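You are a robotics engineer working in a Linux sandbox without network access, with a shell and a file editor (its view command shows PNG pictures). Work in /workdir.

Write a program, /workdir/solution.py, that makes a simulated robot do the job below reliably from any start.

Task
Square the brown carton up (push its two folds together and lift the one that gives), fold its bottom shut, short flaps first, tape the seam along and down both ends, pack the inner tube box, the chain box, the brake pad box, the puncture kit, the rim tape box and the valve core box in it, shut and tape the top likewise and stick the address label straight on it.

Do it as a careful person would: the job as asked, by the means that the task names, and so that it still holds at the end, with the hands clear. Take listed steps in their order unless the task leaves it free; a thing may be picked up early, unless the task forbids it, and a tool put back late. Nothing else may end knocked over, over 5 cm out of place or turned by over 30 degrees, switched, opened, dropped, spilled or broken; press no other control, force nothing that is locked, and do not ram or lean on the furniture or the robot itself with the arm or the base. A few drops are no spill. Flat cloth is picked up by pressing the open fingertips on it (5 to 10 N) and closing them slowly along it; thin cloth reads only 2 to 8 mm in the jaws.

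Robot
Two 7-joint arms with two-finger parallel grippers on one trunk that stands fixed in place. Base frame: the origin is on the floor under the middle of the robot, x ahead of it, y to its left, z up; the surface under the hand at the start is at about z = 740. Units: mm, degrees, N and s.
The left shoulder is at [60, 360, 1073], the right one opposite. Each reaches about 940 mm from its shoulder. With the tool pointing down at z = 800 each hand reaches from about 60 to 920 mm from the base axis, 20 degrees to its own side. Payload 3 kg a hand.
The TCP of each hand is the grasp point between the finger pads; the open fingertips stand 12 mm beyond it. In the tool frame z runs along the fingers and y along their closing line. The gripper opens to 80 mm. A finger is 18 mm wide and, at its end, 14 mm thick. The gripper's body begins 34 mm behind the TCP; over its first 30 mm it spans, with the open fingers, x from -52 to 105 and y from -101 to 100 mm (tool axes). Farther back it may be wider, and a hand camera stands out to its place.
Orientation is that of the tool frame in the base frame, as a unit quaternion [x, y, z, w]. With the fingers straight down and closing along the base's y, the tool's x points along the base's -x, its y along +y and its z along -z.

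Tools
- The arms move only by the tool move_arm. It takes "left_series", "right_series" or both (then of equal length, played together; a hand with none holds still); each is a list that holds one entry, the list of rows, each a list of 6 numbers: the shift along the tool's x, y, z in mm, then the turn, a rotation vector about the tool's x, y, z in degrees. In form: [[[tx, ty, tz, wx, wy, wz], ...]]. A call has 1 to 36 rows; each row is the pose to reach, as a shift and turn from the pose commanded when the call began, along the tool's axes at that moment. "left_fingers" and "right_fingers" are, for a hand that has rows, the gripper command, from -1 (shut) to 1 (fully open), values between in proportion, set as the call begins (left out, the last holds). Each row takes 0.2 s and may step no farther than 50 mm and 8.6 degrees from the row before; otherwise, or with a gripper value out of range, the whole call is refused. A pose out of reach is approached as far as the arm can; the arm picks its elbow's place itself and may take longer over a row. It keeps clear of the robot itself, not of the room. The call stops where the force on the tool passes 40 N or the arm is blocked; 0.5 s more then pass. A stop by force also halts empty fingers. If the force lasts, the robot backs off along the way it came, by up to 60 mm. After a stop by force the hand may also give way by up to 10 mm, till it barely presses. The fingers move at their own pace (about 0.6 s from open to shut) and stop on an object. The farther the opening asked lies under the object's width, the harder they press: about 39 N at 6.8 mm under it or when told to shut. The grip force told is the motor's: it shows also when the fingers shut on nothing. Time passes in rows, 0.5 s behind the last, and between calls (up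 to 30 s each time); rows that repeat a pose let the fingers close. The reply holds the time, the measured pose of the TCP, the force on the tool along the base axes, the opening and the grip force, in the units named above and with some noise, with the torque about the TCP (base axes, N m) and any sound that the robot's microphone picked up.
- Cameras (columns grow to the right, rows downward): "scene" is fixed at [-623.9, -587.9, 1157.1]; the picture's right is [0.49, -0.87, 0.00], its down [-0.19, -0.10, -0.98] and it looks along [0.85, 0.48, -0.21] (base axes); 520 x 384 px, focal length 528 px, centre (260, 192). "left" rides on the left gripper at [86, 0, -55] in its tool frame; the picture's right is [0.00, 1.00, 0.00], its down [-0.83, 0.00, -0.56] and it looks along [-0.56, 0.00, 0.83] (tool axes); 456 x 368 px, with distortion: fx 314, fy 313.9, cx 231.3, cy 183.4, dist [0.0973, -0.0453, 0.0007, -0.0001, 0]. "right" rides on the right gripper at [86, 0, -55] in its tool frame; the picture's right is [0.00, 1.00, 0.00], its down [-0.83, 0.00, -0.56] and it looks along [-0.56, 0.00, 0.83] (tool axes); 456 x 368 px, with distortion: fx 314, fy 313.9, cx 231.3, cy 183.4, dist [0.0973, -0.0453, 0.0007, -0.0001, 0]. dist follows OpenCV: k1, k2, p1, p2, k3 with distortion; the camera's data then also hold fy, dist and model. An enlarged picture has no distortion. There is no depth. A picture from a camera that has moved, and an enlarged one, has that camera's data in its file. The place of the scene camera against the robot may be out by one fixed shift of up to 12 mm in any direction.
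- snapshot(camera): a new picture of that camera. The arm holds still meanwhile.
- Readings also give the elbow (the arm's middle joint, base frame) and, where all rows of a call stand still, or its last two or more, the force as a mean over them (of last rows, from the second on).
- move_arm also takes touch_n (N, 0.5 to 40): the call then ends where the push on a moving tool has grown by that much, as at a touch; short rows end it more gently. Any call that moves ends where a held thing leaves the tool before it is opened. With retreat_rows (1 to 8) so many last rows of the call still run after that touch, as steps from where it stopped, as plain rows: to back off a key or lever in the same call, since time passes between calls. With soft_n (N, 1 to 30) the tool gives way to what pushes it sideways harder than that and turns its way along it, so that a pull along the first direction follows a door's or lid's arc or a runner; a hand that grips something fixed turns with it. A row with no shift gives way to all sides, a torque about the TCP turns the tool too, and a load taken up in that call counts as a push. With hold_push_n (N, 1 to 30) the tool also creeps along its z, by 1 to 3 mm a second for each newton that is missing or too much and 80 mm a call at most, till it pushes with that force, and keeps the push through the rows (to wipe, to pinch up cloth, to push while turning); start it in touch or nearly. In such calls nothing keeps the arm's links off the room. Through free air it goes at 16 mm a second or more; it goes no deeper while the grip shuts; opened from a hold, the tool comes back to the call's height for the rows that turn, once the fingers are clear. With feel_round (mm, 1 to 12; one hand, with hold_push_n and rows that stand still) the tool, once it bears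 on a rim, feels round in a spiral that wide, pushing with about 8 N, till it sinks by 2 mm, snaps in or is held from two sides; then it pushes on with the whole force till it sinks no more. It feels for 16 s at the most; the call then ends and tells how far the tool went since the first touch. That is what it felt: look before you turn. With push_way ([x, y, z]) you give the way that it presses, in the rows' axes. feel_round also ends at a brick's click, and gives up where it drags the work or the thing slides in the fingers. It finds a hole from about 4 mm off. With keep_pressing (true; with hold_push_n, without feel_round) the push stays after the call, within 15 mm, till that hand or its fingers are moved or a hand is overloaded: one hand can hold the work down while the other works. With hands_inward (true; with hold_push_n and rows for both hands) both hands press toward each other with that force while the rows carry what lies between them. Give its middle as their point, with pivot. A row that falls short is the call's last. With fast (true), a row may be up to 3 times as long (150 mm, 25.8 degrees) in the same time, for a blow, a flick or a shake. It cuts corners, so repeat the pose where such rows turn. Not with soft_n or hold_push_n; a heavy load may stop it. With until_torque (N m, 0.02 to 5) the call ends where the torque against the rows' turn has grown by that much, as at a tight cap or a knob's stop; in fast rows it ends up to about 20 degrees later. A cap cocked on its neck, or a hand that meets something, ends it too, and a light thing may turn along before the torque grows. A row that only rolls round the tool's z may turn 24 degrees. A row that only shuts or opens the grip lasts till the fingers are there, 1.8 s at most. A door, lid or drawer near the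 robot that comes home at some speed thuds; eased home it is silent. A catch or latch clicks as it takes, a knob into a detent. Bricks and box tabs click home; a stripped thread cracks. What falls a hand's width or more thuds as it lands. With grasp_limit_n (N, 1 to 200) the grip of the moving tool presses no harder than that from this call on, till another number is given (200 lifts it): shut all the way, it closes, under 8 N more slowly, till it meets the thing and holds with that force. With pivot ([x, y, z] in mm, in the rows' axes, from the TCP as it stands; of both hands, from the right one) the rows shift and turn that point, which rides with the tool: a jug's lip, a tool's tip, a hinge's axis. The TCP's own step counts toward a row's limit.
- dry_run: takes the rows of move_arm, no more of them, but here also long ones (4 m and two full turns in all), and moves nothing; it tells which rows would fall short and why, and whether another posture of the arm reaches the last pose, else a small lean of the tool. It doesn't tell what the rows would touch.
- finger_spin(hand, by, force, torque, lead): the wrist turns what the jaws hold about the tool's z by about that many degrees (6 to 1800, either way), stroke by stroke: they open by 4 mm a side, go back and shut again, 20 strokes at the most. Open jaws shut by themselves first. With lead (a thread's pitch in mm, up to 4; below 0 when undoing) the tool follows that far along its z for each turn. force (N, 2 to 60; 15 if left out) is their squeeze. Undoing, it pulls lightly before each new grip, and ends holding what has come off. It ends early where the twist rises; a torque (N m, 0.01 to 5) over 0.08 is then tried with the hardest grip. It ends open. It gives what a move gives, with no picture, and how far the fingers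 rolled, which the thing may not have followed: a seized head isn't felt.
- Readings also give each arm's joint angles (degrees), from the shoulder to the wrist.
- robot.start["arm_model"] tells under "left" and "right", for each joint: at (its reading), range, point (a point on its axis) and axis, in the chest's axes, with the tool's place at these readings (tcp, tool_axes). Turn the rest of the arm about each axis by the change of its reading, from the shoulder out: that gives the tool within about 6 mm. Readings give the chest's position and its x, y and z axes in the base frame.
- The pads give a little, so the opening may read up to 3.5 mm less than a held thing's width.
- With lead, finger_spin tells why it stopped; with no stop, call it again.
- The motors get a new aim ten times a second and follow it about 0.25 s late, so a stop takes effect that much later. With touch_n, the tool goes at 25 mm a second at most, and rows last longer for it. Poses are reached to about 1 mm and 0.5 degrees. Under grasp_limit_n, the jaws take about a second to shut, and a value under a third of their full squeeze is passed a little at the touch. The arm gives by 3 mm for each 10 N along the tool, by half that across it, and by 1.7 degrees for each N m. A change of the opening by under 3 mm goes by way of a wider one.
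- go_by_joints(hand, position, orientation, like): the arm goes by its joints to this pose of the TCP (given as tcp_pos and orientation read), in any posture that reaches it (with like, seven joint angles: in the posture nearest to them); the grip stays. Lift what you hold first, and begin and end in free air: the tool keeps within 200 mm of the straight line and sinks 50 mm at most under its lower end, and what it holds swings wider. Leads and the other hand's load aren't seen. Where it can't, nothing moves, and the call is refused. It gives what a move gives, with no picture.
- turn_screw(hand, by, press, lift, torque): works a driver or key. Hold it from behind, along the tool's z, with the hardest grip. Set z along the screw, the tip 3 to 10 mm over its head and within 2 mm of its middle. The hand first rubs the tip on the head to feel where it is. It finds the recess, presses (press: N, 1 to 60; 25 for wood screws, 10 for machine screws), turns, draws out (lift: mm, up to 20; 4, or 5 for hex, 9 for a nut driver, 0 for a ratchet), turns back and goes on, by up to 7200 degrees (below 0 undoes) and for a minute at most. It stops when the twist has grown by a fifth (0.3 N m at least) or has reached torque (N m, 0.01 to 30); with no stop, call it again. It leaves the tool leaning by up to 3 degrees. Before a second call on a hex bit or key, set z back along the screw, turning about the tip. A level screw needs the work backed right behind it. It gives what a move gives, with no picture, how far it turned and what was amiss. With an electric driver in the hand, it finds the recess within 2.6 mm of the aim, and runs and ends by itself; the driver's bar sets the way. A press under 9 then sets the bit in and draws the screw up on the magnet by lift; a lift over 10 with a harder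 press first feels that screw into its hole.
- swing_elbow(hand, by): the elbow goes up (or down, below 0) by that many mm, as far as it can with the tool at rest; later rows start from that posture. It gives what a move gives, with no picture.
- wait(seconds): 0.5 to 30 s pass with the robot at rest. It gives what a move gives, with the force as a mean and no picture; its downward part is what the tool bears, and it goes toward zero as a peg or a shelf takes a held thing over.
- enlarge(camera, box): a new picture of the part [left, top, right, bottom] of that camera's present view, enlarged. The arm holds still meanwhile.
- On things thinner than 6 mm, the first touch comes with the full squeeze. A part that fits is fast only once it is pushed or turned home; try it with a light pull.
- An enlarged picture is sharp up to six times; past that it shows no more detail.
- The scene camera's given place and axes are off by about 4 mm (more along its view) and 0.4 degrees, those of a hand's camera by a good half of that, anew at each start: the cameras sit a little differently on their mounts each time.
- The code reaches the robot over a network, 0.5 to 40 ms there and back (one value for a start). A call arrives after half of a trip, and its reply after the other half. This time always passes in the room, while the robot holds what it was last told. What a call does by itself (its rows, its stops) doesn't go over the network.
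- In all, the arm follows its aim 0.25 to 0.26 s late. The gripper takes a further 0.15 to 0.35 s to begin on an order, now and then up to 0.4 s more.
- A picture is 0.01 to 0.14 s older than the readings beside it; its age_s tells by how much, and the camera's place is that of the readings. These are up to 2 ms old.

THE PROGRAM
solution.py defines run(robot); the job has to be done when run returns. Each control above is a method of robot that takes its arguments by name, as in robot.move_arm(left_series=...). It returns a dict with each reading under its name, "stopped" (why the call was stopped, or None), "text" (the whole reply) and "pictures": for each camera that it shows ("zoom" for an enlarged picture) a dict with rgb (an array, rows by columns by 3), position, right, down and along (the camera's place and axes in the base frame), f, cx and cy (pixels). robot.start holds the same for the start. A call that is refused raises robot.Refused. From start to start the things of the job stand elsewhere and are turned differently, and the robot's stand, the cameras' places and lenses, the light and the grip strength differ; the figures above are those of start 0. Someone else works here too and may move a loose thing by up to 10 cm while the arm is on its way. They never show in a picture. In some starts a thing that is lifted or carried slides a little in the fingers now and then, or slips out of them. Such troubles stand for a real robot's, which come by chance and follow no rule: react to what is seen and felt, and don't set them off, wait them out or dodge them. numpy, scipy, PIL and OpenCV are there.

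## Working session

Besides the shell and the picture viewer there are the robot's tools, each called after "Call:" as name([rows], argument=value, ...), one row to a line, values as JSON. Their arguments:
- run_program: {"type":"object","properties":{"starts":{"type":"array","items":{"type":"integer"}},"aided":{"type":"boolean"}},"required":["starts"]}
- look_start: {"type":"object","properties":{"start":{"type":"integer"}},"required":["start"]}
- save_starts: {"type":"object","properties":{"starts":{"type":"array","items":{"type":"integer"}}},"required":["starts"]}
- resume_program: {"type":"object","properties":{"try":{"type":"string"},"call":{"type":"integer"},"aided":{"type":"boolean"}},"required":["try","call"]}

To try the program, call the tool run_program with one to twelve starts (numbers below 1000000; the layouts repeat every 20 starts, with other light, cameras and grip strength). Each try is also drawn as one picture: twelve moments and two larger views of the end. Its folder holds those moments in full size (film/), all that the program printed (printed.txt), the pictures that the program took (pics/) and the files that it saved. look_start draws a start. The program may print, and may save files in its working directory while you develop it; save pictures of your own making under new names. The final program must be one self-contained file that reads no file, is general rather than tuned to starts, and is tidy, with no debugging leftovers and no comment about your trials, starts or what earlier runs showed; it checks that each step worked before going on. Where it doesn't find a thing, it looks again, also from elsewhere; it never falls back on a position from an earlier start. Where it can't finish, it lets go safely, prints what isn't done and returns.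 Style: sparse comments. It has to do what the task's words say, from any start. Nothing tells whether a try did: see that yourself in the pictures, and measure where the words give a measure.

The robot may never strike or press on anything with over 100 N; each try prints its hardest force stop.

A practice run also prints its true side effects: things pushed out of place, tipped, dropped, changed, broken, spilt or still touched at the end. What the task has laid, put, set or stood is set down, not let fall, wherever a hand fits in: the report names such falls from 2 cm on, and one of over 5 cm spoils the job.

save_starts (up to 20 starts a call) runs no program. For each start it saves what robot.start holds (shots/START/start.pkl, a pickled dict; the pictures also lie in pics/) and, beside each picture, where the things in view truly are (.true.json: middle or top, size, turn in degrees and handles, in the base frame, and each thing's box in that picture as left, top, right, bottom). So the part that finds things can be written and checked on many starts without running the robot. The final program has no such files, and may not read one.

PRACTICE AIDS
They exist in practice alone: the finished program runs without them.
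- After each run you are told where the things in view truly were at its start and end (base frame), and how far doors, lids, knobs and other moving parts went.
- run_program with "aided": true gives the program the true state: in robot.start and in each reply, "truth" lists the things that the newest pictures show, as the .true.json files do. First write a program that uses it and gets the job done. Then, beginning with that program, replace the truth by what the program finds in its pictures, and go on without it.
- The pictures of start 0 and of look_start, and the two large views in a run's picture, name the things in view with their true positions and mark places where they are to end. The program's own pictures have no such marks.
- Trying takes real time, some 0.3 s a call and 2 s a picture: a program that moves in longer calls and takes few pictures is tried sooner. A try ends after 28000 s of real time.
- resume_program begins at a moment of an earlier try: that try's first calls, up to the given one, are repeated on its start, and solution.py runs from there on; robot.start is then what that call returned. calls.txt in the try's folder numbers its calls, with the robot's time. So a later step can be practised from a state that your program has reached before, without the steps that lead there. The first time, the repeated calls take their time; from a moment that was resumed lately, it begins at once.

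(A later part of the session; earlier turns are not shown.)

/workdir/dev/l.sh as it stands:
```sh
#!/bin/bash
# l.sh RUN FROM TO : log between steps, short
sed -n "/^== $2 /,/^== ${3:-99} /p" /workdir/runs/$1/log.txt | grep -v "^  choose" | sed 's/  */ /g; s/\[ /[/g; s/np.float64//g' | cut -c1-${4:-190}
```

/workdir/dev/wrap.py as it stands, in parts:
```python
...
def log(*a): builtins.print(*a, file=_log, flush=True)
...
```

Call:
run_program(starts=[2,8,1,5], aided=true)

```text
start 2: the program ran to its end; ended at 508 s after 306 calls; force stops 0; side effects: none; picture: runs/058_start2/film.png
truly, at the start (base frame, mm): brown carton middle [423.0, 100.0, 742.0], turned -90.0 degrees; inner tube box middle [420.0, 412.0, 761.0], turned 117.0 degrees; brown carton inside top [378.0, 100.0, 818.0], turned -90.0 degrees; chain box middle [314.0, 415.0, 754.0], turned 84.0 degrees; brake pad box middle [600.0, 31.0, 755.0], turned -131.0 degrees; puncture kit middle [638.0, 167.0, 751.0], turned -103.0 degrees; rim tape box middle [671.0, 353.0, 752.0], turned 77.0 degrees; valve core box middle [512.0, 381.0, 752.0], turned -127.0 degrees; address label middle [423.0, -410.0, 815.0], turned -90.0 degrees; brown carton back top flap middle [512.0, -50.0, 751.0], turned to 0.0 degrees (shut 90.0, open 0.0); brown carton back wall middle [423.0, -50.0, 751.0], turned to 178.0 degrees (shut 90.0, open 0.0); brown carton back bottom flap middle [334.0, -50.0, 751.0], turned to 0.0 degrees (shut 90.0, open 0.0); brown carton front top flap middle [512.0, 100.0, 742.0], turned to 0.0 degrees (shut 90.0, open 0.0); red tape gun middle [452.0, -254.0, 769.0], turned 0.0 degrees; brown carton left top flap middle [508.0, 135.0, 748.0], turned to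 0.0 degrees (shut 90.0, open 0.0); brown carton left wall middle [423.0, 135.0, 748.0], turned to 2.0 degrees (shut 90.0, open 0.0)
truly, at the end (base frame, mm): brown carton middle [467.0, 6.0, 792.0], turned -88.0 degrees; inner tube box middle [388.0, 9.0, 765.0], turned -178.0 degrees; brown carton inside top [390.0, 3.0, 748.0], turned -88.0 degrees; chain box middle [314.0, 415.0, 754.0], turned 84.0 degrees; brake pad box middle [422.0, 65.0, 762.0], turned -4.0 degrees; puncture kit middle [425.0, -45.0, 758.0], turned 178.0 degrees; rim tape box middle [358.0, -53.0, 759.0], turned 92.0 degrees; valve core box middle [351.0, 58.0, 759.0], turned -179.0 degrees; address label middle [423.0, -410.0, 815.0], turned -90.0 degrees; brown carton left top flap middle [385.0, 148.0, 856.0], turned to -63.4 degrees (shut 90.0, open 0.0); brown carton right top flap middle [397.0, -144.0, 856.0], turned to -64.0 degrees (shut 90.0, open 0.0); brown carton back top flap middle [281.0, -3.0, 863.0], turned to -59.9 degrees (shut 90.0, open 0.0); brown carton front top flap middle [502.0, 7.0, 859.0], turned to -65.0 degrees (shut 90.0, open 0.0); brown carton right wall middle [395.0, -110.0, 793.0], turned to 89.3 degrees (shut 90.0, open 0.0); brown carton left wall middle [386.0, 114.0, 793.0], turned to 89.3 degrees (shut 90.0, open 0.0); brown carton back wall middle [314.0, -2.0, 793.0], turned to 90.7 degrees (shut 90.0, open 0.0)
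truly, parts that move: brown carton back top flap turns from 90 (shut) to 0 (open) degrees: 0 at the start, -115.6 to 1.1 on the way, -59.9 at the end; brown carton back wall turns from 90 (shut) to 0 (open) degrees: 178 at the start, 46.2 to 178 on the way, 90.7 at the end; brown carton back bottom flap turns from 90 (shut) to 0 (open) degrees: 0 at the start, 0 to 90.3 on the way, 89.9 at the end; brown carton front top flap turns from 90 (shut) to 0 (open) degrees: 0 at the start, -125.3 to 1.9 on the way, -65 at the end; brown carton left top flap turns from 90 (shut) to 0 (open) degrees: 0 at the start, -121.8 to 0 on the way, -63.4 at the end; brown carton left wall turns from 90 (shut) to 0 (open) degrees: 2 at the start, 2 to 133.8 on the way, 89.3 at the end; brown carton left bottom flap turns from 90 (shut) to 0 (open) degrees: 0 at the start, 0 to 164.6 on the way, 89.8 at the end; brown carton right top flap turns from 90 (shut) to 0 (open) degrees: -0 at the start, -122.8 to -0 on the way, -64 at the end
pack the chain box: the left hand fell short of a pose
pack the chain box: the left hand fell short of a pose
pack the chain box: the left hand fell short of a pose
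pack the chain box: the left hand fell short of a pose

start 8: the program ran to its end; ended at 989 s after 595 calls; force stops 1, the hardest at 41 N; side effects: none; picture: runs/058_start8/film.png
truly, at the start (base frame, mm): brown carton middle [573.0, 200.0, 742.0], turned -90.0 degrees; inner tube box middle [611.0, 465.0, 761.0], turned 97.0 degrees; brown carton inside top [528.0, 200.0, 818.0], turned -90.0 degrees; chain box middle [498.0, 470.0, 754.0], turned 3.0 degrees; brake pad box middle [804.0, 486.0, 755.0], turned -163.0 degrees; puncture kit middle [757.0, 402.0, 751.0], turned -172.0 degrees; rim tape box middle [759.0, 306.0, 752.0], turned 70.0 degrees; valve core box middle [705.0, 512.0, 752.0], turned 98.0 degrees; address label middle [573.0, -310.0, 815.0], turned -90.0 degrees; brown carton back bottom flap middle [484.0, 50.0, 751.0], turned to 0.0 degrees (shut 90.0, open 0.0); brown carton right bottom flap middle [488.0, 15.0, 744.0], turned to -0.0 degrees (shut 90.0, open 0.0); sprocket spacer middle [703.0, 605.0, 755.0], turned -90.0 degrees; brown carton back wall middle [573.0, 50.0, 751.0], turned to 178.0 degrees (shut 90.0, open 0.0); brown carton right wall middle [573.0, 15.0, 744.0], turned to 2.0 degrees (shut 90.0, open 0.0); brown carton left bottom flap middle [488.0, 235.0, 748.0], turned to 0.0 degrees (shut 90.0, open 0.0); brown carton front bottom flap middle [484.0, 200.0, 742.0], turned to 0.0 degrees (shut 90.0, open 0.0)
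truly, at the end (base frame, mm): brown carton middle [553.0, 24.0, 792.0], turned -162.0 degrees; address label middle [573.0, -310.0, 815.0], turned -90.0 degrees; brown carton front top flap middle [542.0, 61.0, 843.0], turned to 90.2 degrees (shut 90.0, open 0.0); brown carton back top flap middle [518.0, 134.0, 843.0], turned to 90.3 degrees (shut 90.0, open 0.0); brown carton right top flap middle [460.0, 75.0, 839.0], turned to 90.0 degrees (shut 90.0, open 0.0); brown carton left top flap middle [600.0, 120.0, 839.0], turned to 90.0 degrees (shut 90.0, open 0.0); brown carton back wall middle [506.0, 171.0, 792.0], turned to 90.3 degrees (shut 90.0, open 0.0); brown carton right wall middle [423.0, 64.0, 792.0], turned to 89.7 degrees (shut 90.0, open 0.0); brown carton left wall middle [636.0, 132.0, 792.0], turned to 89.7 degrees (shut 90.0, open 0.0); red tape gun middle [606.0, -174.0, 769.0], turned -1.0 degrees; label feeder middle [599.0, -310.0, 777.0], turned -90.0 degrees
truly, parts that move: brown carton back bottom flap turns from 90 (shut) to 0 (open) degrees: 0 at the start, 0 to 90.4 on the way, 90 at the end; brown carton right bottom flap turns from 90 (shut) to 0 (open) degrees: -0 at the start, -0 to 170.4 on the way, 89.7 at the end; brown carton back wall turns from 90 (shut) to 0 (open) degrees: 178 at the start, 47.4 to 178 on the way, 90.3 at the end; brown carton right wall turns from 90 (shut) to 0 (open) degrees: 2 at the start, 2 to 132.6 on the way, 89.7 at the end; brown carton left bottom flap turns from 90 (shut) to 0 (open) degrees: 0 at the start, 0 to 163.4 on the way, 89.7 at the end; brown carton front bottom flap turns from 90 (shut) to 0 (open) degrees: 0 at the start, 0 to 90.4 on the way, 90 at the end; brown carton left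 wall turns from 90 (shut) to 0 (open) degrees: 2 at the start, 2 to 132.6 on the way, 89.7 at the end; brown carton left top flap turns from 90 (shut) to 0 (open) degrees: 0 at the start, -124 to 135.4 on the way, 90 at the end
open the top flaps: stopped in row 4 (right hand): the force on the tool passed its limit at 41 N (the readings are from after the stop); the commanded pose is now the measured one
tape the top: the tape does not hold the flaps shut
tape the top: the tape does not hold the flaps shut
tape the top: the tape does not hold the flaps shut
tape the top: the tape does not hold the flaps shut

start 1: the program ran to its end; ended at 710 s after 412 calls; force stops 0; side effects: none; picture: runs/058_start1/film.png
truly, at the start (base frame, mm): inner tube box middle [402.0, 184.0, 761.0], turned 5.0 degrees; brown carton inside top [458.0, -22.0, 818.0], turned -74.0 degrees; chain box middle [365.0, 295.0, 754.0], turned 157.0 degrees; brake pad box middle [528.0, 175.0, 755.0], turned -5.0 degrees; puncture kit middle [511.0, 277.0, 751.0], turned -67.0 degrees; rim tape box middle [669.0, 108.0, 752.0], turned -6.0 degrees; valve core box middle [762.0, 182.0, 752.0], turned -117.0 degrees; address label middle [470.0, -504.0, 815.0], turned -99.0 degrees; brown carton back wall middle [542.0, -154.0, 751.0], turned to 178.0 degrees (shut 90.0, open 0.0); brown carton back top flap middle [627.0, -130.0, 751.0], turned to 0.0 degrees (shut 90.0, open 0.0); red tape gun middle [546.0, -327.0, 769.0], turned 2.0 degrees; brown carton back bottom flap middle [457.0, -179.0, 751.0], turned to 0.0 degrees (shut 90.0, open 0.0); brown carton right bottom flap middle [470.0, -211.0, 744.0], turned to -0.0 degrees (shut 90.0, open 0.0);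 sprocket spacer middle [603.0, 405.0, 755.0], turned -90.0 degrees; sprocket spacer middle [678.0, 405.0, 755.0], turned -90.0 degrees; brown carton front top flap middle [586.0, 15.0, 742.0], turned to 0.0 degrees (shut 90.0, open 0.0)
truly, at the end (base frame, mm): brown carton middle [515.0, 32.0, 792.0], turned -150.0 degrees; address label middle [483.0, 59.0, 845.0], turned -60.0 degrees; brown carton back top flap middle [454.0, 131.0, 843.0], turned to 90.1 degrees (shut 90.0, open 0.0); brown carton front top flap middle [496.0, 65.0, 843.0], turned to 90.2 degrees (shut 90.0, open 0.0); brown carton left top flap middle [539.0, 134.0, 839.0], turned to 89.9 degrees (shut 90.0, open 0.0); brown carton right top flap middle [411.0, 62.0, 839.0], turned to 89.9 degrees (shut 90.0, open 0.0); brown carton back wall middle [436.0, 164.0, 792.0], turned to 91.4 degrees (shut 90.0, open 0.0); brown carton left wall middle [572.0, 153.0, 792.0], turned to 88.6 degrees (shut 90.0, open 0.0); brown carton right wall middle [378.0, 42.0, 792.0], turned to 88.6 degrees (shut 90.0, open 0.0); sprocket spacer middle [603.0, 405.0, 755.0], turned -90.0 degrees; sprocket spacer middle [678.0, 405.0, 755.0], turned -90.0 degrees; red tape gun middle [545.0, -335.0, 769.0], turned 0.0 degrees; twelve-tooth sprocket middle [613.0, 490.0, 756.0], turned -90.0 degrees
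truly, parts that move: brown carton back wall turns from 90 (shut) to 0 (open) degrees: 178 at the start, 46.3 to 178 on the way, 91.4 at the end; brown carton back top flap turns from 90 (shut) to 0 (open) degrees: 0 at the start, -119.5 to 90.3 on the way, 90.1 at the end; brown carton back bottom flap turns from 90 (shut) to 0 (open) degrees: 0 at the start, 0 to 90.4 on the way, 90 at the end; brown carton right bottom flap turns from 90 (shut) to 0 (open) degrees: -0 at the start, -0 to 160.8 on the way, 89.7 at the end; brown carton front top flap turns from 90 (shut) to 0 (open) degrees: 0 at the start, -116.4 to 90.5 on the way, 90.2 at the end; brown carton left top flap turns from 90 (shut) to 0 (open) degrees: 0 at the start, -125.4 to 132 on the way, 89.9 at the end; brown carton left wall turns from 90 (shut) to 0 (open) degrees: 2 at the start, 2 to 133.7 on the way, 88.6 at the end; brown carton left bottom flap turns from 90 (shut) to 0 (open) degrees: 0 at the start, 0 to 170 on the way, 89.7 at the end

start 5: the program ran to its end; ended at 709 s after 399 calls; force stops 0; side effects: none; picture: runs/058_start5/film.png
truly, at the start (base frame, mm): inner tube box middle [412.0, 304.0, 761.0], turned 0.0 degrees; brown carton inside top [623.0, 91.0, 818.0], turned 175.0 degrees; chain box middle [429.0, 430.0, 754.0], turned -27.0 degrees; brake pad box middle [334.0, 416.0, 755.0], turned -89.0 degrees; puncture kit middle [533.0, 291.0, 751.0], turned -79.0 degrees; rim tape box middle [613.0, 366.0, 752.0], turned -67.0 degrees; valve core box middle [750.0, 275.0, 752.0], turned 67.0 degrees; address label middle [434.0, -405.0, 815.0], turned -102.0 degrees; brown carton left top flap middle [647.0, -41.0, 748.0], turned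 to 0.0 degrees (shut 90.0, open 0.0); brown carton front top flap middle [612.0, -42.0, 742.0], turned to 0.0 degrees (shut 90.0, open 0.0); brown carton left wall middle [654.0, 43.0, 748.0], turned to 2.0 degrees (shut 90.0, open 0.0); brown carton back top flap middle [463.0, -30.0, 751.0], turned to 0.0 degrees (shut 90.0, open 0.0); brown carton back wall middle [470.0, 59.0, 751.0], turned to 178.0 degrees (shut 90.0, open 0.0); brown carton right top flap middle [428.0, -23.0, 744.0], turned to -0.0 degrees (shut 90.0, open 0.0); sprocket spacer middle [603.0, 505.0, 755.0], turned -90.0 degrees; brown carton left bottom flap middle [661.0, 128.0, 748.0], turned to 0.0 degrees (shut 90.0, open 0.0)
truly, at the end (base frame, mm): brown carton middle [504.0, 49.0, 792.0], turned -157.0 degrees; address label middle [474.0, 82.0, 845.0], turned -66.0 degrees; brown carton front top flap middle [489.0, 84.0, 843.0], turned to 90.2 degrees (shut 90.0, open 0.0); brown carton back top flap middle [457.0, 154.0, 843.0], turned to 90.2 degrees (shut 90.0, open 0.0); brown carton right top flap middle [405.0, 90.0, 839.0], turned to 89.9 degrees (shut 90.0, open 0.0); brown carton left top flap middle [541.0, 148.0, 839.0], turned to 89.9 degrees (shut 90.0, open 0.0); brown carton back wall middle [442.0, 189.0, 792.0], turned to 90.9 degrees (shut 90.0, open 0.0); brown carton right wall middle [370.0, 75.0, 792.0], turned to 89.1 degrees (shut 90.0, open 0.0); brown carton left wall middle [576.0, 164.0, 792.0], turned to 89.1 degrees (shut 90.0, open 0.0); red tape gun middle [498.0, -248.0, 769.0], turned 1.0 degrees; sprocket spacer middle [603.0, 505.0, 755.0], turned -90.0 degrees
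truly, parts that move: brown carton left top flap turns from 90 (shut) to 0 (open) degrees: 0 at the start, -124.8 to 131.5 on the way, 89.9 at the end; brown carton front top flap turns from 90 (shut) to 0 (open) degrees: 0 at the start, -113.2 to 90.5 on the way, 90.2 at the end; brown carton left wall turns from 90 (shut) to 0 (open) degrees: 2 at the start, 2 to 134.8 on the way, 89.1 at the end; brown carton back top flap turns from 90 (shut) to 0 (open) degrees: 0 at the start, -121.8 to 90.3 on the way, 90.2 at the end; brown carton back wall turns from 90 (shut) to 0 (open) degrees: 178 at the start, 45.2 to 178 on the way, 90.9 at the end; brown carton right top flap turns from 90 (shut) to 0 (open) degrees: -0 at the start, -124.1 to 133.6 on the way, 89.9 at the end; brown carton left bottom flap turns from 90 (shut) to 0 (open) degrees: 0 at the start, 0 to 165.6 on the way, 89.7 at the end; brown carton back bottom flap turns from 90 (shut) to 0 (open) degrees: 0 at the start, 0 to 90.3 on the way, 90 at the end
```

```bash
cd /workdir; cat > dev/s.sh <<'E'
#!/bin/bash
# s.sh RUNPREFIX : troubles of each start
for d in /workdir/runs/$1_start*; do echo "-- $(basename $d): $(grep '^==' $d/log.txt | tail -1)"; grep -E "PRINT|FAILED|DONE|DRY|SOUND|None|hover|go_b" $d/log.txt | grep -v snap | sed 's/  */ /g' | cut -c1-${2:-230} | head -${3:-24}; done
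E
chmod +x dev/s.sh; dev/s.sh 058
```

```text
-- 058_start1: == 21 press the label down (call 395, 686s)
 hover [ 1.8 1.6 -0.5] share 0.61
 31 DRY left hand would fall short: row 1, 2, 3 (row 1: joint 6 at its end (1 is at the shoulder); short by 105.0 mm and 0.0 degrees; another posture of the arm reaches the last pose)
 32 go_b 58s l [496 7 998] F[ 0. 0.7 -0.7] g72 
 226 find_box brake pad box None 0.2s
 379 go_b 646s r [ 406 -523 915] F[0.1 0.2 0.4] g80 
DONE 409 708.6
-- 058_start2: == 14 pack the chain box (call 253, 426s)
 hover [ 0.4 -1.3 -1. ] share 0.66
PRINT pack the chain box: the left hand fell short of a pose
PRINT pack the chain box: the left hand fell short of a pose
PRINT pack the chain box: the left hand fell short of a pose
PRINT pack the chain box: the left hand fell short of a pose
FAILED Failed('the left hand fell short of a pose') [('attempt', 1481), ('pack', 1405), ('pick', 1097), ('move', 321)]
-- 058_start5: == 21 press the label down (call 382, 683s)
 hover [ 1.6 1.7 -0.1] share 0.72
 366 go_b 645s r [ 370 -417 914] F[ 0.2 0. -0.1] g80 
DONE 396 707.9
-- 058_start8: == 19 tape the top (call 306, 542s)
 hover [-1.6 -0.4 -0.3] share 0.54
 165 go_b 297s l [363 37 999] F[-0.1 -0.1 -0.3] g26 
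 166 go_b 300s r [639 103 999] F[ 0.6 0.7 -1. ] g25 
 167 DRY left hand would fall short: row 1 (row 1: the arm would meet the other arm; short by 22.0 mm and 0.0 degrees; another posture of the arm reaches the last pose)
 168 go_b 301s l [ 363 37 1028] F[ 1.2 -0.9 -1. ] g26 
PRINT open the top flaps: stopped in row 4 (right hand): the force on the tool passed its limit at 41 N (the readings are from after the stop); the commanded pose is now the measured one
PRINT tape the top: the tape does not hold the flaps shut
PRINT tape the top: the tape does not hold the flaps shut
PRINT tape the top: the tape does not hold the flaps shut
PRINT tape the top: the tape does not hold the flaps shut
FAILED Failed('the tape does not hold the flaps shut') [('attempt', 1481), ('tape', 1345)]
```

```bash
cd /workdir; dev/l.sh 058_start2 14 | head -14 | cut -c1-170; grep -A2 FAILED runs/058_start2/log.txt | tail -2; dev/l.sh 058_start8 8 9 | head -16 | cut -c1-200; grep -B12 "== 8" runs/058_start8/log.txt | grep -E "plan|find_" | cut -c1-200; dev/l.sh 058_start8 16 | grep find_carton | cut -c1-200; grep -h -B2 -E "== (7|20)" runs/058_start[125]/log.txt | grep find_carton | cut -c1-100
```

```text
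== 14 pack the chain box (call 253, 426s)
 254 move 430s l [314 416 967] F[0. -0.5 -0.4] g71 
 256 move 432s l [312 418 814] F[-0.5 0. 0.1] g71 
 257 find_box chain box [311.6 412.8 83.6 95. 55. 28. ] err [-2.4 -2.2] -0.4 0.1s
 258 move 433s l [313 412 812] F[0.2 -0.5 0.2] g71 
 259 move 434s l [314 413 796] F[0. 0.7 -0.3] g71 
PRINT pack the chain box: the left hand fell short of a pose
 260 move 436s l [317 413 984] F[-0.5 -0.2 -0.4] g71 r [433 -400 1097] F[-0.3 0.2 -0.4] g80 
 261 move 442s l [386 182 1101] F[0.2 0.1 0.5] g80 r [394 -172 1107] F[0.5 -0.4 -0.7] g80 
 262 move 442s l [388 170 1106] F[0.2 0.3 0.4] g80 r [391 -160 1107] F[0.3 0.2 0.3] g80 
 264 find_carton [391.5 6.2 92.8 0.5 -63. -66.8 -58.3 -58.4] err [-3.9 -1.4] 0.8 | C[467.0, 6.0, 792.0] y-88.0 t90 btf=-59.9 bw=90.7 ftf=-65 ltf=-63.4 lw=89.3 rtf=-64 rw=
 265 move 446s r [429 -400 1078] F[-0.8 0.3 -0.2] g80 
 266 move 451s l [317 402 965] F[0.4 -0.4 0.6] g71 
 267 move 452s l [314 414 966] F[-0.3 -1. 0. ] g71 
    left [ 392.   171.4 1107. ] aim [ 391.7  172.5 1106.2] [ 93. -55. -51. 142. -39.  81. -26.]
    right [ 391.9 -156.4 1107.8] aim [ 391.7 -157.5 1106.2] [ 42. -31. -10. 143.  -4.  66. -55.]
== 8 open the top flaps (call 163, 288s)
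 164 move 294s l [425 48 959] F[-0.9 -0.2 -0.9] g26 r [555 82 955] F[0.2 -0.3 -0.4] g25 
 165 go_b 297s l [363 37 999] F[-0.1 -0.1 -0.3] g26 
 166 go_b 300s r [639 103 999] F[0.6 0.7 -1. ] g25 
 167 DRY left hand would fall short: row 1 (row 1: the arm would meet the other arm; short by 22.0 mm and 0.0 degrees; another posture of the arm reaches the last pose)
 168 go_b 301s l [363 37 1028] F[1.2 -0.9 -1. ] g26 
 169 move 303s l [430 54 932] F[0. -0.7 0.7] g26 [33, -1, 8, 146, -25, 29, 76] r [561 82 931] F[1.5 0.7 5.3] g25 [17, 40, 30, 85, -13, 72, -146] stopped in row 4 (right hand): the force on t
PRINT open the top flaps: stopped in row 4 (right hand): the force on the tool passed its limit at 41 N (the readings are from after the stop); the commanded pose is now the measured one
 170 move 305s l [424 55 985] F[0.8 0.3 0.3] g26 r [564 81 985] F[0.3 0.2 0.3] g25 
 171 move 310s l [502 233 1107] F[-0.2 -0.8 0.5] g80 r [503 -95 1105] F[-0.9 0.3 0.4] g80 
 173 find_carton [488.4 66.6 103.2 0.8 -7.1 -9.9 1.9 1.3] err [-0.3 0.8] 1.2 | C[564.0, 84.0, 792.0] y-78.0 t90 btf=1.4 bw=90.4 ftf=2.7 ltf=0 lw=89.6 rtf=-0 rw=89.6 1.2s
 174 move 317s l [433 52 957] F[0. 0.3 0.8] g26 r [543 85 959] F[-0.4 -0.7 0.3] g26 
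 176 move 318s l [431 55 907] F[-0.1 0.3 -0.5] g26 r [541 83 910] F[1.3 0.3 -0.1] g26 
 177 move 322s l [360 37 832] F[1.2 -0.2 6.3] g26 r [611 97 833] F[-0.4 -1. 6.1] g26 
 178 move 323s l [370 40 889] F[0.8 0.3 -0.2] g26 r [603 96 889] F[0.3 -0.3 -0.1] g26 
 179 move 327s l [468 158 959] F[0.3 0.4 0.6] g26 r [510 -25 961] F[-0.1 0. -0.5] g26 
  163 find_carton  [500.8  69.6 103.5   0.4  -7.1  -7.9   0.8   0.3] err [-1.9 1.1] 1.5 | C[577.0, 86.0, 792.0] y-78.0 t90 btf=0.6 bw=90.4 ftf=0.8 ltf=0 lw=89.6 rtf=-0 rw=89.6 1.0s
 283 find_carton [484.4 62. 101.3 0. 69.5 69. -60.6 -60. ] err [1.8 0.7] -0.7 | C[560.0, 79.0, 792.0] y-78.0 t90 btf=-62.3 bw=90.4 ftf=-60.9 ltf=71.4 lw=89.6 rtf=69.1 rw=89.6 0.6s
 295 find_carton [524.9 96.3 17.4 -1. 68.8 67. -61.8 -59.2] err [3.9 -1.8] -0.6 | C[551.0, 26.0, 792.0] y-162.0 t90 btf=-62.3 bw=90.4 ftf=-60.9 ltf=71.3 lw=89.6 rtf=69 rw=89.6 0.6s
 306 find_carton [526.6 97.3 17.1 -2.6 72. 72.7 33.2 40.4] err [2.1 -0.4] 0.1 | C[551.0, 25.0, 792.0] y-163.0 t90 btf=32.9 bw=90.4 ftf=40.4 ltf=86.3 lw=89.6 rtf=85.6 rw=89.6 0.6s
 374 find_carton [526.8 97.7 17.3 -2.4 90. 90. 77.2 77. ] err [1.6 -0.1] 0.3 | C[551.0, 25.0, 792.0] y-163.0 t90 btf=90.3 bw=90.4 ftf=90.2 ltf=90 lw=89.6 rtf=90 rw=89.6 0.8s
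 378 find_carton [527.3 96.7 17.3 -2.2 90. 90. 76.8 77. ] err [1.3 -1.3] 0.3 | C[551.0, 25.0, 792.0] y-163.0 t90 btf=90.3 bw=90.4 ftf=90.2 ltf=90 lw=89.6 rtf=90 rw=89.6 0.9s
 447 find_carton [527.4 97. 17.4 -2.2 90. 90. 76.8 77.4] err [1.9 -0.7] -0.6 | C[552.0, 25.0, 792.0] y-162.0 t90 btf=90.3 bw=90.3 ftf=90.2 ltf=90 lw=89.7 rtf=90 rw=89.7 0.8s
 451 find_carton [527.4 97.1 17.5 -1.9 90. 90. 77. 77. ] err [1.8 -0.6] -0.5 | C[552.0, 25.0, 792.0] y-162.0 t90 btf=90.3 bw=90.3 ftf=90.2 ltf=90 lw=89.7 rtf=90 rw=89.7 0.9s
 517 find_carton [527.7 97.3 17.5 -2.4 90. 90. 76.6 77.2] err [2.4 -0.2] -0.5 | C[553.0, 25.0, 792.0] y-162.0 t90 btf=90.2 bw=90.3 ftf=90.2 ltf=89.9 lw=89.7 rtf=89.9 rw=89.7 0.8s
 521 find_carton [528.3 96.6 17.6 -2.4 90. 90. 76.1 76.6] err [1.9 -1.0] -0.4 | C[553.0, 25.0, 792.0] y-162.0 t90 btf=90.2 bw=90.3 ftf=90.2 ltf=89.9 lw=89.7 rtf=89.9 rw=89.7 0.9s
 588 find_carton [529. 96.8 17.6 -2.2 90. 90. 77.4 77.5] err [0.9 -0.1] -0.4 | C[553.0, 24.0, 792.0] y-162.0 t90 btf=90.3 bw=90.3 ftf=90.2 ltf=90 lw=89.7 rtf=90 rw=89.7 1.1s
 592 find_carton [528.8 96.3 17.6 -2.1 90. 90. 76.8 77.2] err [1.1 -0.5] -0.4 | C[553.0, 24.0, 792.0] y-162.0 t90 btf=90.3 bw=90.3 ftf=90.2 ltf=90 lw=89.7 rtf=90 rw=89.7 1.0s
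  140 find_carton  [521.2 -52.   30.9   2.1  90.   89.7  83.3  82.8] err [4.4 1.0] -0.1 | C[485.0, 1
  376 find_carton  [473.2  95.5  29.9  -0.8  90.   90.   83.   82.7] err [4.6 -0.8] -0.1 | C[515.0, 
  138 find_carton  [449.8 135.4  19.    1.2  90.   90.   82.4  86.3] err [0.8 -1.3] 0.0 | C[426.0, 2
  140 find_carton  [470.   53.3  31.8   2.1  89.9  90.   85.9  84.7] err [5.4 -1.7] 0.8 | C[435.0, 1
  363 find_carton  [470.  120.8  23.9  -0.8  90.   90.   83.5  83.8] err [3.4 2.1] -0.1 | C[505.0, 5
```

```bash
cd /workdir && ls && wc -l src/*.py && cat src/a_geom.py src/b_arm.py
```

```text
dev
pics
runs
shots
solution.py
src
start0
tmp
  132 src/a_geom.py
  256 src/b_arm.py
  223 src/c_vision.py
  163 src/d_things.py
  130 src/e_poses.py
  593 src/f_job.py
   12 src/z_run.py
 1509 total
"""Squares, packs, tapes and labels a carton with two arms, guided by the hand cameras."""
import contextlib
import functools
import itertools

import cv2
import numpy as np
from scipy.spatial.transform import Rotation

TABLE = 740.0
HANDS = ('left', 'right')
X, Y, Z = np.eye(3)


class Failed(Exception):
    """A step did not work; the text says what went wrong."""


class Dropped(Failed):
    """A thing has slipped out of the fingers."""


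# ---------------------------------------------------------------- geometry
# A pose is a pair (position, rotation matrix); angles are in degrees.

def vec(*v):
    return np.array(v, float)


def unit(v):
    return v / np.linalg.norm(v)


def sin(a):
    return np.sin(np.radians(a))


def cos(a):
    return np.cos(np.radians(a))


def wrap(a, period=360):
    return (a + period / 2) % period - period / 2


def heading(a):
    return vec(cos(a), sin(a), 0)


def bearing(v):
    return np.degrees(np.arctan2(v[1], v[0]))


def skew(a):
    return np.array([[0, -a[2], a[1]], [a[2], 0, -a[0]], [-a[1], a[0], 0]])


def rot(axis, a):
    k = skew(axis)
    return np.eye(3) + sin(a) * k + (1 - cos(a)) * k @ k


def angle(R):
    return np.degrees(np.arccos(np.clip((np.trace(R) - 1) / 2, -1, 1)))


def frame(z, x):
    z = unit(z)
    x = unit(x - z * (x @ z))
    return np.column_stack([x, skew(z) @ x, z])


def lean(out, a):
    """Tool pointing down with its camera toward `out` and its wrist leaning that way by `a`."""
    return frame(-Z * cos(a) - out * sin(a), out * cos(a) - Z * sin(a))


def spot(x, y, yaw, z=TABLE):
    return vec(x, y, z), rot(Z, yaw)


def mul(a, b):
    return a[0] + a[1] @ b[0], a[1] @ b[1]


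def inv(a):
    return -a[1].T @ a[0], a[1].T


def apply(pose, points):
    return pose[0] + np.asarray(points, float) @ pose[1].T


def shift(pose, d):
    return pose[0] + d, pose[1]


def up(pose, d):
    return shift(pose, d * Z)


def at_height(pose, z):
    return up(pose, z - pose[0][2])


def between(a, b, k):
    turn = Rotation.from_matrix(a[1].T @ b[1]).as_rotvec()
    return a[0] + (b[0] - a[0]) * k, a[1] @ Rotation.from_rotvec(k * turn).as_matrix()


def touch(p, R, at=(0, 0, 12)):
    """The pose that puts the tool's point `at` on p."""
    return p - R @ vec(*at), R


def rest(R, y0, y1, p, n):
    """The pose in which the fingertips between tool y0 and y1 lie on the plane (p, n), over p."""
    tips = np.array([(x, y, 12) for x in (-9, 9) for y in (y0, y1)]) @ R.T
    mid = tips.mean(0)
    return p - mid + n * (mid @ n - (tips @ n).min()), R


def block(xs, ys, zs):
    return np.array(list(itertools.product(xs, ys, zs)), float)


def disc(x, y, r, zs):
    return np.array([(x + r * cos(a), y + r * sin(a), z) for a in range(0, 360, 15) for z in zs])


DOWN = lean(-X, 0)


# ---------------------------------------------------------------- arms and room

def solid(pose, xs, ys, zs, radius=0):
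    """A box in the frame `pose`, widened in x and y by `radius` with round corners."""
    low, high = np.array([xs, ys, zs], float).T
    return mul(pose, ((low + high) / 2, np.eye(3))), (high - low) / 2, radius


def clearance(points, solids):
    """The least distance from the points to the solids, negative inside, 60 at most."""
    least = 60.0
    for (centre, R), half, radius in solids:
        q = np.abs((points - centre) @ R) - half
        q = q[(q < least + radius).all(1)]
        if len(q):
            flat = np.hypot(*np.maximum(q[:, :2], 0).T) + np.minimum(q[:, :2].max(1), 0) - radius
            d = np.hypot(np.maximum(flat, 0), np.maximum(q[:, 2], 0)) + np.minimum(np.maximum(flat, q[:, 2]), 0)
            least = min(least, d.min())
    return least


def crowding(points, solids, want=15):
    return max(0.0, want - clearance(points, solids)) ** 2 * 45 / want ** 2


def wire(corners, step=11):
    """Points along all lines between the corners."""
    lines = [np.linspace(a, b, int(np.linalg.norm(a - b) / step) + 2) for a, b in itertools.combinations(corners, 2)]
    points = np.vstack(lines)
    return points[np.unique(np.round(points / step), axis=0, return_index=True)[1]]


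HAND_PARTS = (np.vstack([block((-22, 22), (-101, 101), (-34,)), block((-30, 30), (-101, 101), (-64, -98))]),
              block((-52, -30), (-22, 22), (-38, -78)),
              np.vstack([block((x,), (-15, 15), (z,)) for x, z in ((89, -51), (105, -64), (70, -58), (90, -85), (30, -73))]),
              disc(0, 0, 50, (-105, -150, -200))[::2])
HAND_POINTS = np.vstack([*HAND_PARTS, *(wire(part, 14) for part in HAND_PARTS[:3])])


def hand_points(pose, gap):
    fingers = [(x, s * (gap / 2 + y), z) for s in (1, -1) for x in (-9, 0, 9)
               for y, z in ((0, 12), (14, 12), (15, 0), (19, -11), (24, -22))]
    return apply(pose, np.vstack([HAND_POINTS, fingers]))


def choose(options, troubles):
    """Of (cost, option) pairs, the total and option with the least cost plus the sum of troubles(option)."""
    best = np.inf, None
    for cost, option in sorted(options, key=lambda pair: pair[0]):
        if cost >= best[0]:
            break
        for more in troubles(option):
            cost += more
            if cost >= best[0]:
                break
        else:
            best = cost, option
    return best


class Arm:
    """The kinematics of one arm, for many poses at once."""

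    def __init__(self, start, hand):
        model, chest = start['arm_model'][hand], vec(*start['chest position'])
        self.at = vec(*model['at'])
        self.low, self.high = np.array(model['range'], float).T
        self.points = np.array(model['point']) + chest
        self.axes = np.array([unit(vec(*a)) for a in model['axis']])
        tool = np.array(model['tool_axes'], float)
        self.tool = vec(*model['tcp']) + chest, frame(tool[2], tool[0])
        self.shoulder, self.sense = self.points[0], np.sign(self.axes[0][2])

    def forward(self, q):
        R, t, points, axes = np.tile(np.eye(3), (len(q), 1, 1)), np.zeros((len(q), 3)), [], []
        for point, axis, a in zip(self.points, self.axes, (q - self.at).T):
            points.append(R @ point + t)
            axes.append(R @ axis)
            R = R @ rot(axis, a[:, None, None])
            t = points[-1] - R @ point
        return R @ self.tool[0] + t, R @ self.tool[1], np.stack(points, 1), np.stack(axes, 1)

    def split(self, pose):
        """The pose as the arm's bearing, a tilt from the vertical and a twist within the last joint's range."""
        z = pose[1][:, 2]
        towards = bearing(pose[0] - 207 * z - self.shoulder)
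        tilt = vec(z[1], -z[0], 0) / np.sinc(np.arccos(np.clip(-z[2], -1, 1)) / np.pi)
        twist = bearing(Rotation.from_rotvec(-tilt).apply(-pose[1][:, 0]))
        middle = towards + 45 * self.sense
        return towards, tilt, middle + wrap(twist - middle)

    def descend(self, poses, seeds):
        """Joint angles for the poses near the seeds, and the strain: zero with room to spare, more near a limit."""
        q = np.clip(np.array(seeds, float), self.low + 1, self.high - 1)
        goal, turn = np.array([p for p, _ in poses]), np.array([R for _, R in poses])
        for k in range(26):
            p, R, points, axes = self.forward(q)
            error = np.hstack([(goal - p) / 300, Rotation.from_matrix(turn @ R.transpose(0, 2, 1)).as_rotvec()])
            J = np.concatenate([np.cross(axes, p[:, None] - points) / 300, axes], 2).transpose(0, 2, 1)
            back = J.transpose(0, 2, 1) @ np.linalg.inv(J @ J.transpose(0, 2, 1) + 1e-3 * np.eye(6))
            u = (2 * q - self.low - self.high) / (self.high - self.low)
            ease = (-0.2 * u ** 5 * (k < 20))[..., None]
            step = (back @ (error[..., None] - J @ ease) + ease)[..., 0]
            step *= 0.35 / np.maximum(np.abs(step).max(1, keepdims=True), 0.35)
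            q = np.clip(q + np.degrees(step), self.low + 1, self.high - 1)
        spare = np.column_stack([q - self.low, self.high - q, (q[:, 3] - 35) / 2, (q[:, 5] + 10) / 2]).min(1)
        return q, np.maximum(10 - spare, 0) ** 2 / 3 + 8 * np.maximum(300 * np.linalg.norm(error, axis=1) - 1, 0)

    def solve(self, poses):
        """Joint angles and strain for each pose, with the elbow up where that will do and else swung outward."""
        seeds = np.array([(self.sense * b, 0, 0, 120, 0, 60, self.sense * (b - t)) for b, _, t in map(self.split, poses)])
        q, strain = self.descend(poses, seeds)
        hard = np.flatnonzero(strain > 6)
        if len(hard):
            swing = vec(0, -55, 0, 35, 0, -20, 0) + self.sense * vec(90, 0, -100, 0, -60, 0, 10)
            other, more = self.descend([poses[i] for i in hard], seeds[hard] + swing)
            better = more + 6 < strain[hard]
            q[hard[better]], strain[hard[better]] = other[better], more[better] + 6
        return q, strain

    def strain(self, poses):
        return self.solve(poses)[1]


class Robot:
    """Moves the hands along poses in the base frame and takes pictures."""

    def __init__(self, robot):
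        self.robot, self.reply = robot, robot.start
        self.arm = {h: Arm(robot.start, h) for h in HANDS}
        self.aim = {h: self.pose(h) for h in HANDS}
        self.mount = {h: np.zeros(6) for h in HANDS}
        self.above = TABLE + 130

    def pose(self, hand):
        return vec(*self.reply[hand + '_tcp_pos']), Rotation.from_quat(self.reply[hand + '_orientation']).as_matrix()

    def force(self, hand):
        return vec(*self.reply[hand + '_ft_force'])

    def gap(self, hand):
        return self.reply[hand + '_finger_gap']

    def heard(self, sound):
        return any(sound in line for line in self.reply['text'].splitlines() if line.startswith('heard'))

    def series(self, hand, poses):
        local = [mul(inv(self.aim[hand]), pose) for pose in poses]
        return [[np.r_[p, Rotation.from_matrix(R).as_rotvec(degrees=True)].tolist() for p, R in local]]

    def settle(self, hand):
        """Takes the hand's aim from where it stands, allowing for how the arm gives under load."""
        (p, R), force = self.pose(hand), self.force(hand)
        self.aim[hand] = p - R @ (R.T @ force * (0.15, 0.15, 0.3)) * (np.linalg.norm(force) > 2), R

    def move(self, left=None, right=None, gaps=None, step=40, turn=7.5, hold=0, **options):
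        """Moves the hands together through a pose or a list of poses; False if a touch ended the move.

        gaps: the opening of both moving hands, or a dict by hand."""
        ways = {h: w if isinstance(w, list) else [w] for h, w in zip(HANDS, (left, right)) if w is not None}
        if not isinstance(gaps, dict):
            gaps = {} if gaps is None else dict.fromkeys(ways, gaps)
        ways = {h: [self.aim[h]] + ways.get(h, [self.aim[h]]) for h in {**ways, **gaps}}
        rows = {h: [] for h in ways}
        for i in range(max(map(len, ways.values())) - 1):
            legs = {h: (w[min(i, len(w) - 1)], w[min(i + 1, len(w) - 1)]) for h, w in ways.items()}
            n = int(max(max(np.linalg.norm(b[0] - a[0]) / step, angle(a[1].T @ b[1]) / turn)
                        for a, b in legs.values()) + 0.999) or int(i == 0)
            for h, (a, b) in legs.items():
                rows[h] += [between(a, b, (k + 1) / n) for k in range(n)]
        rows = {h: r + r[-1:] * hold for h, r in rows.items()}
        while any(rows.values()):
            n = min([k for h, r in rows.items() for k, (_, R) in enumerate(r) if angle(self.aim[h][1].T @ R) > 170] + [36])
            call = {h + '_fingers': float(np.clip(gap / 40 - 1, -1, 1)) for h, gap in gaps.items()}
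            for h, r in rows.items():
                call[h + '_series'] = self.series(h, r[:n])
                self.aim[h], rows[h] = r[:n][-1], r[n:]
            self.reply = self.robot.move_arm(**call, **options)
            short = [h for h in rows if np.linalg.norm(self.pose(h)[0] - self.aim[h][0]) > 14
                     or angle(self.pose(h)[1].T @ self.aim[h][1]) > 6]
            if self.reply['stopped'] or short:
                for h in HANDS if self.reply['stopped'] else short:
                    self.settle(h)
                if 'left the tool' in (self.reply['stopped'] or ''):
                    raise Dropped(self.reply['stopped'])
                if self.reply['stopped'] and 'touch_n' in options:
                    return False
                raise Failed(self.reply['stopped'] or f'the {short[0]} hand fell short of a pose')
        return True

    def go(self, hand, pose, seed=None):
        """Goes to a pose by the joints, into the posture that the arm's model picks or the one nearest to a seed."""
        q = (self.arm[hand].solve([pose]) if seed is None else self.arm[hand].descend([pose], [seed]))[0][0]
        try:
            self.reply = self.robot.go_by_joints(hand=hand, position=pose[0].tolist(), like=q.tolist(),
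                                                 orientation=Rotation.from_matrix(pose[1]).as_quat().tolist())
        except self.robot.Refused as refusal:
            raise Failed(str(refusal))
        self.settle(hand)
        if self.reply['stopped']:
            raise (Dropped if 'left the tool' in self.reply['stopped'] else Failed)(self.reply['stopped'])

    def prepare(self, ways):
        """Changes the posture of an arm, in free air, that would fall short of its poses from the present one."""
        text = self.robot.dry_run(**{hand + '_series': self.series(hand, poses) for hand, poses in ways.items()})['text']
        for hand, poses in ways.items():
            if f'{hand} hand would fall short' in text:
                q, strain = self.arm[hand].solve(poses)
                try:
                    self.go(hand, up(self.aim[hand], 30), q[strain.argmax()])
                except Failed:
                    if self.reply['stopped']:
                        raise

    def route(self, hand, goal):
        ends = [np.r_[pose[0], tilt, twist] for pose in (self.aim[hand], goal) for _, tilt, twist in [self.arm[hand].split(pose)]]
        poses = [(v[:3], Rotation.from_rotvec(v[3:6]).as_matrix() @ rot(Z, v[6]) @ DOWN) for v in np.linspace(*ends, 4)]
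        return [up(pose, max(0, self.above - hand_points(pose, 80)[:, 2].min())) for pose in poses]

    def travel(self, left=None, right=None, gaps=None, then=None):
        """Moves the hands through free air: up, across with every part over the level `above`, and down.

        then: by hand, equally many poses that have to be reached afterwards."""
        goals = {hand: goal for hand, goal in zip(HANDS, (left, right)) if goal is not None}
        for hand in goals:
            self.settle(hand)
        turn = max(angle(self.aim[hand][1].T @ goal[1]) for hand, goal in goals.items())
        if turn > 10 or any(np.hypot(*(goal[0] - self.aim[hand][0])[:2]) > 25 for hand, goal in goals.items()):
            ways = {hand: self.route(hand, goal) for hand, goal in goals.items()}
            if len(ways) == 2 and turn > 20:
                # The hands turn only while they are well apart.
                apart = [(apply(a, -70 * Z) - apply(b, -70 * Z)) * (1, 1, 0) for a, b in zip(*ways.values())]
                push = [unit(d) * max(0, 320 - np.linalg.norm(d)) / 2 for d in apart]
                ways = {hand: [way[0], *(shift(pose, side * d) for pose, d in zip(way, push)), way[-1]]
                        for (hand, way), side in zip(ways.items(), (1, -1))}
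            try:
                self.move(**ways, gaps=gaps, step=48, turn=8.4)
            except Failed:
                if self.reply['stopped']:
                    raise
                for hand, way in ways.items():
                    self.go(hand, up(way[-2 if len(way) > 4 else -1], 40))
            gaps = None
        if then:
            self.prepare({hand: [goals[hand], *poses] for hand, poses in then.items()})
        if gaps is not None or any(np.linalg.norm(goal[0] - self.aim[hand][0]) > 0.5 for hand, goal in goals.items()):
            self.move(**goals, gaps=gaps)

    def look(self, hand):
        picture = self.robot.snapshot(camera=hand)['pictures'][hand]
        other = HANDS[hand == 'left']
        tool, gap = self.pose(other), self.gap(other)
        hidden = [apply(tool, part * 1.1) for part in (*HAND_PARTS, block((-12, 12), (-gap / 2 - 20, gap / 2 + 20), (-34, 14)))]
        return View(picture, self.pose(hand), self.gap(hand), self.mount[hand], hidden)
```

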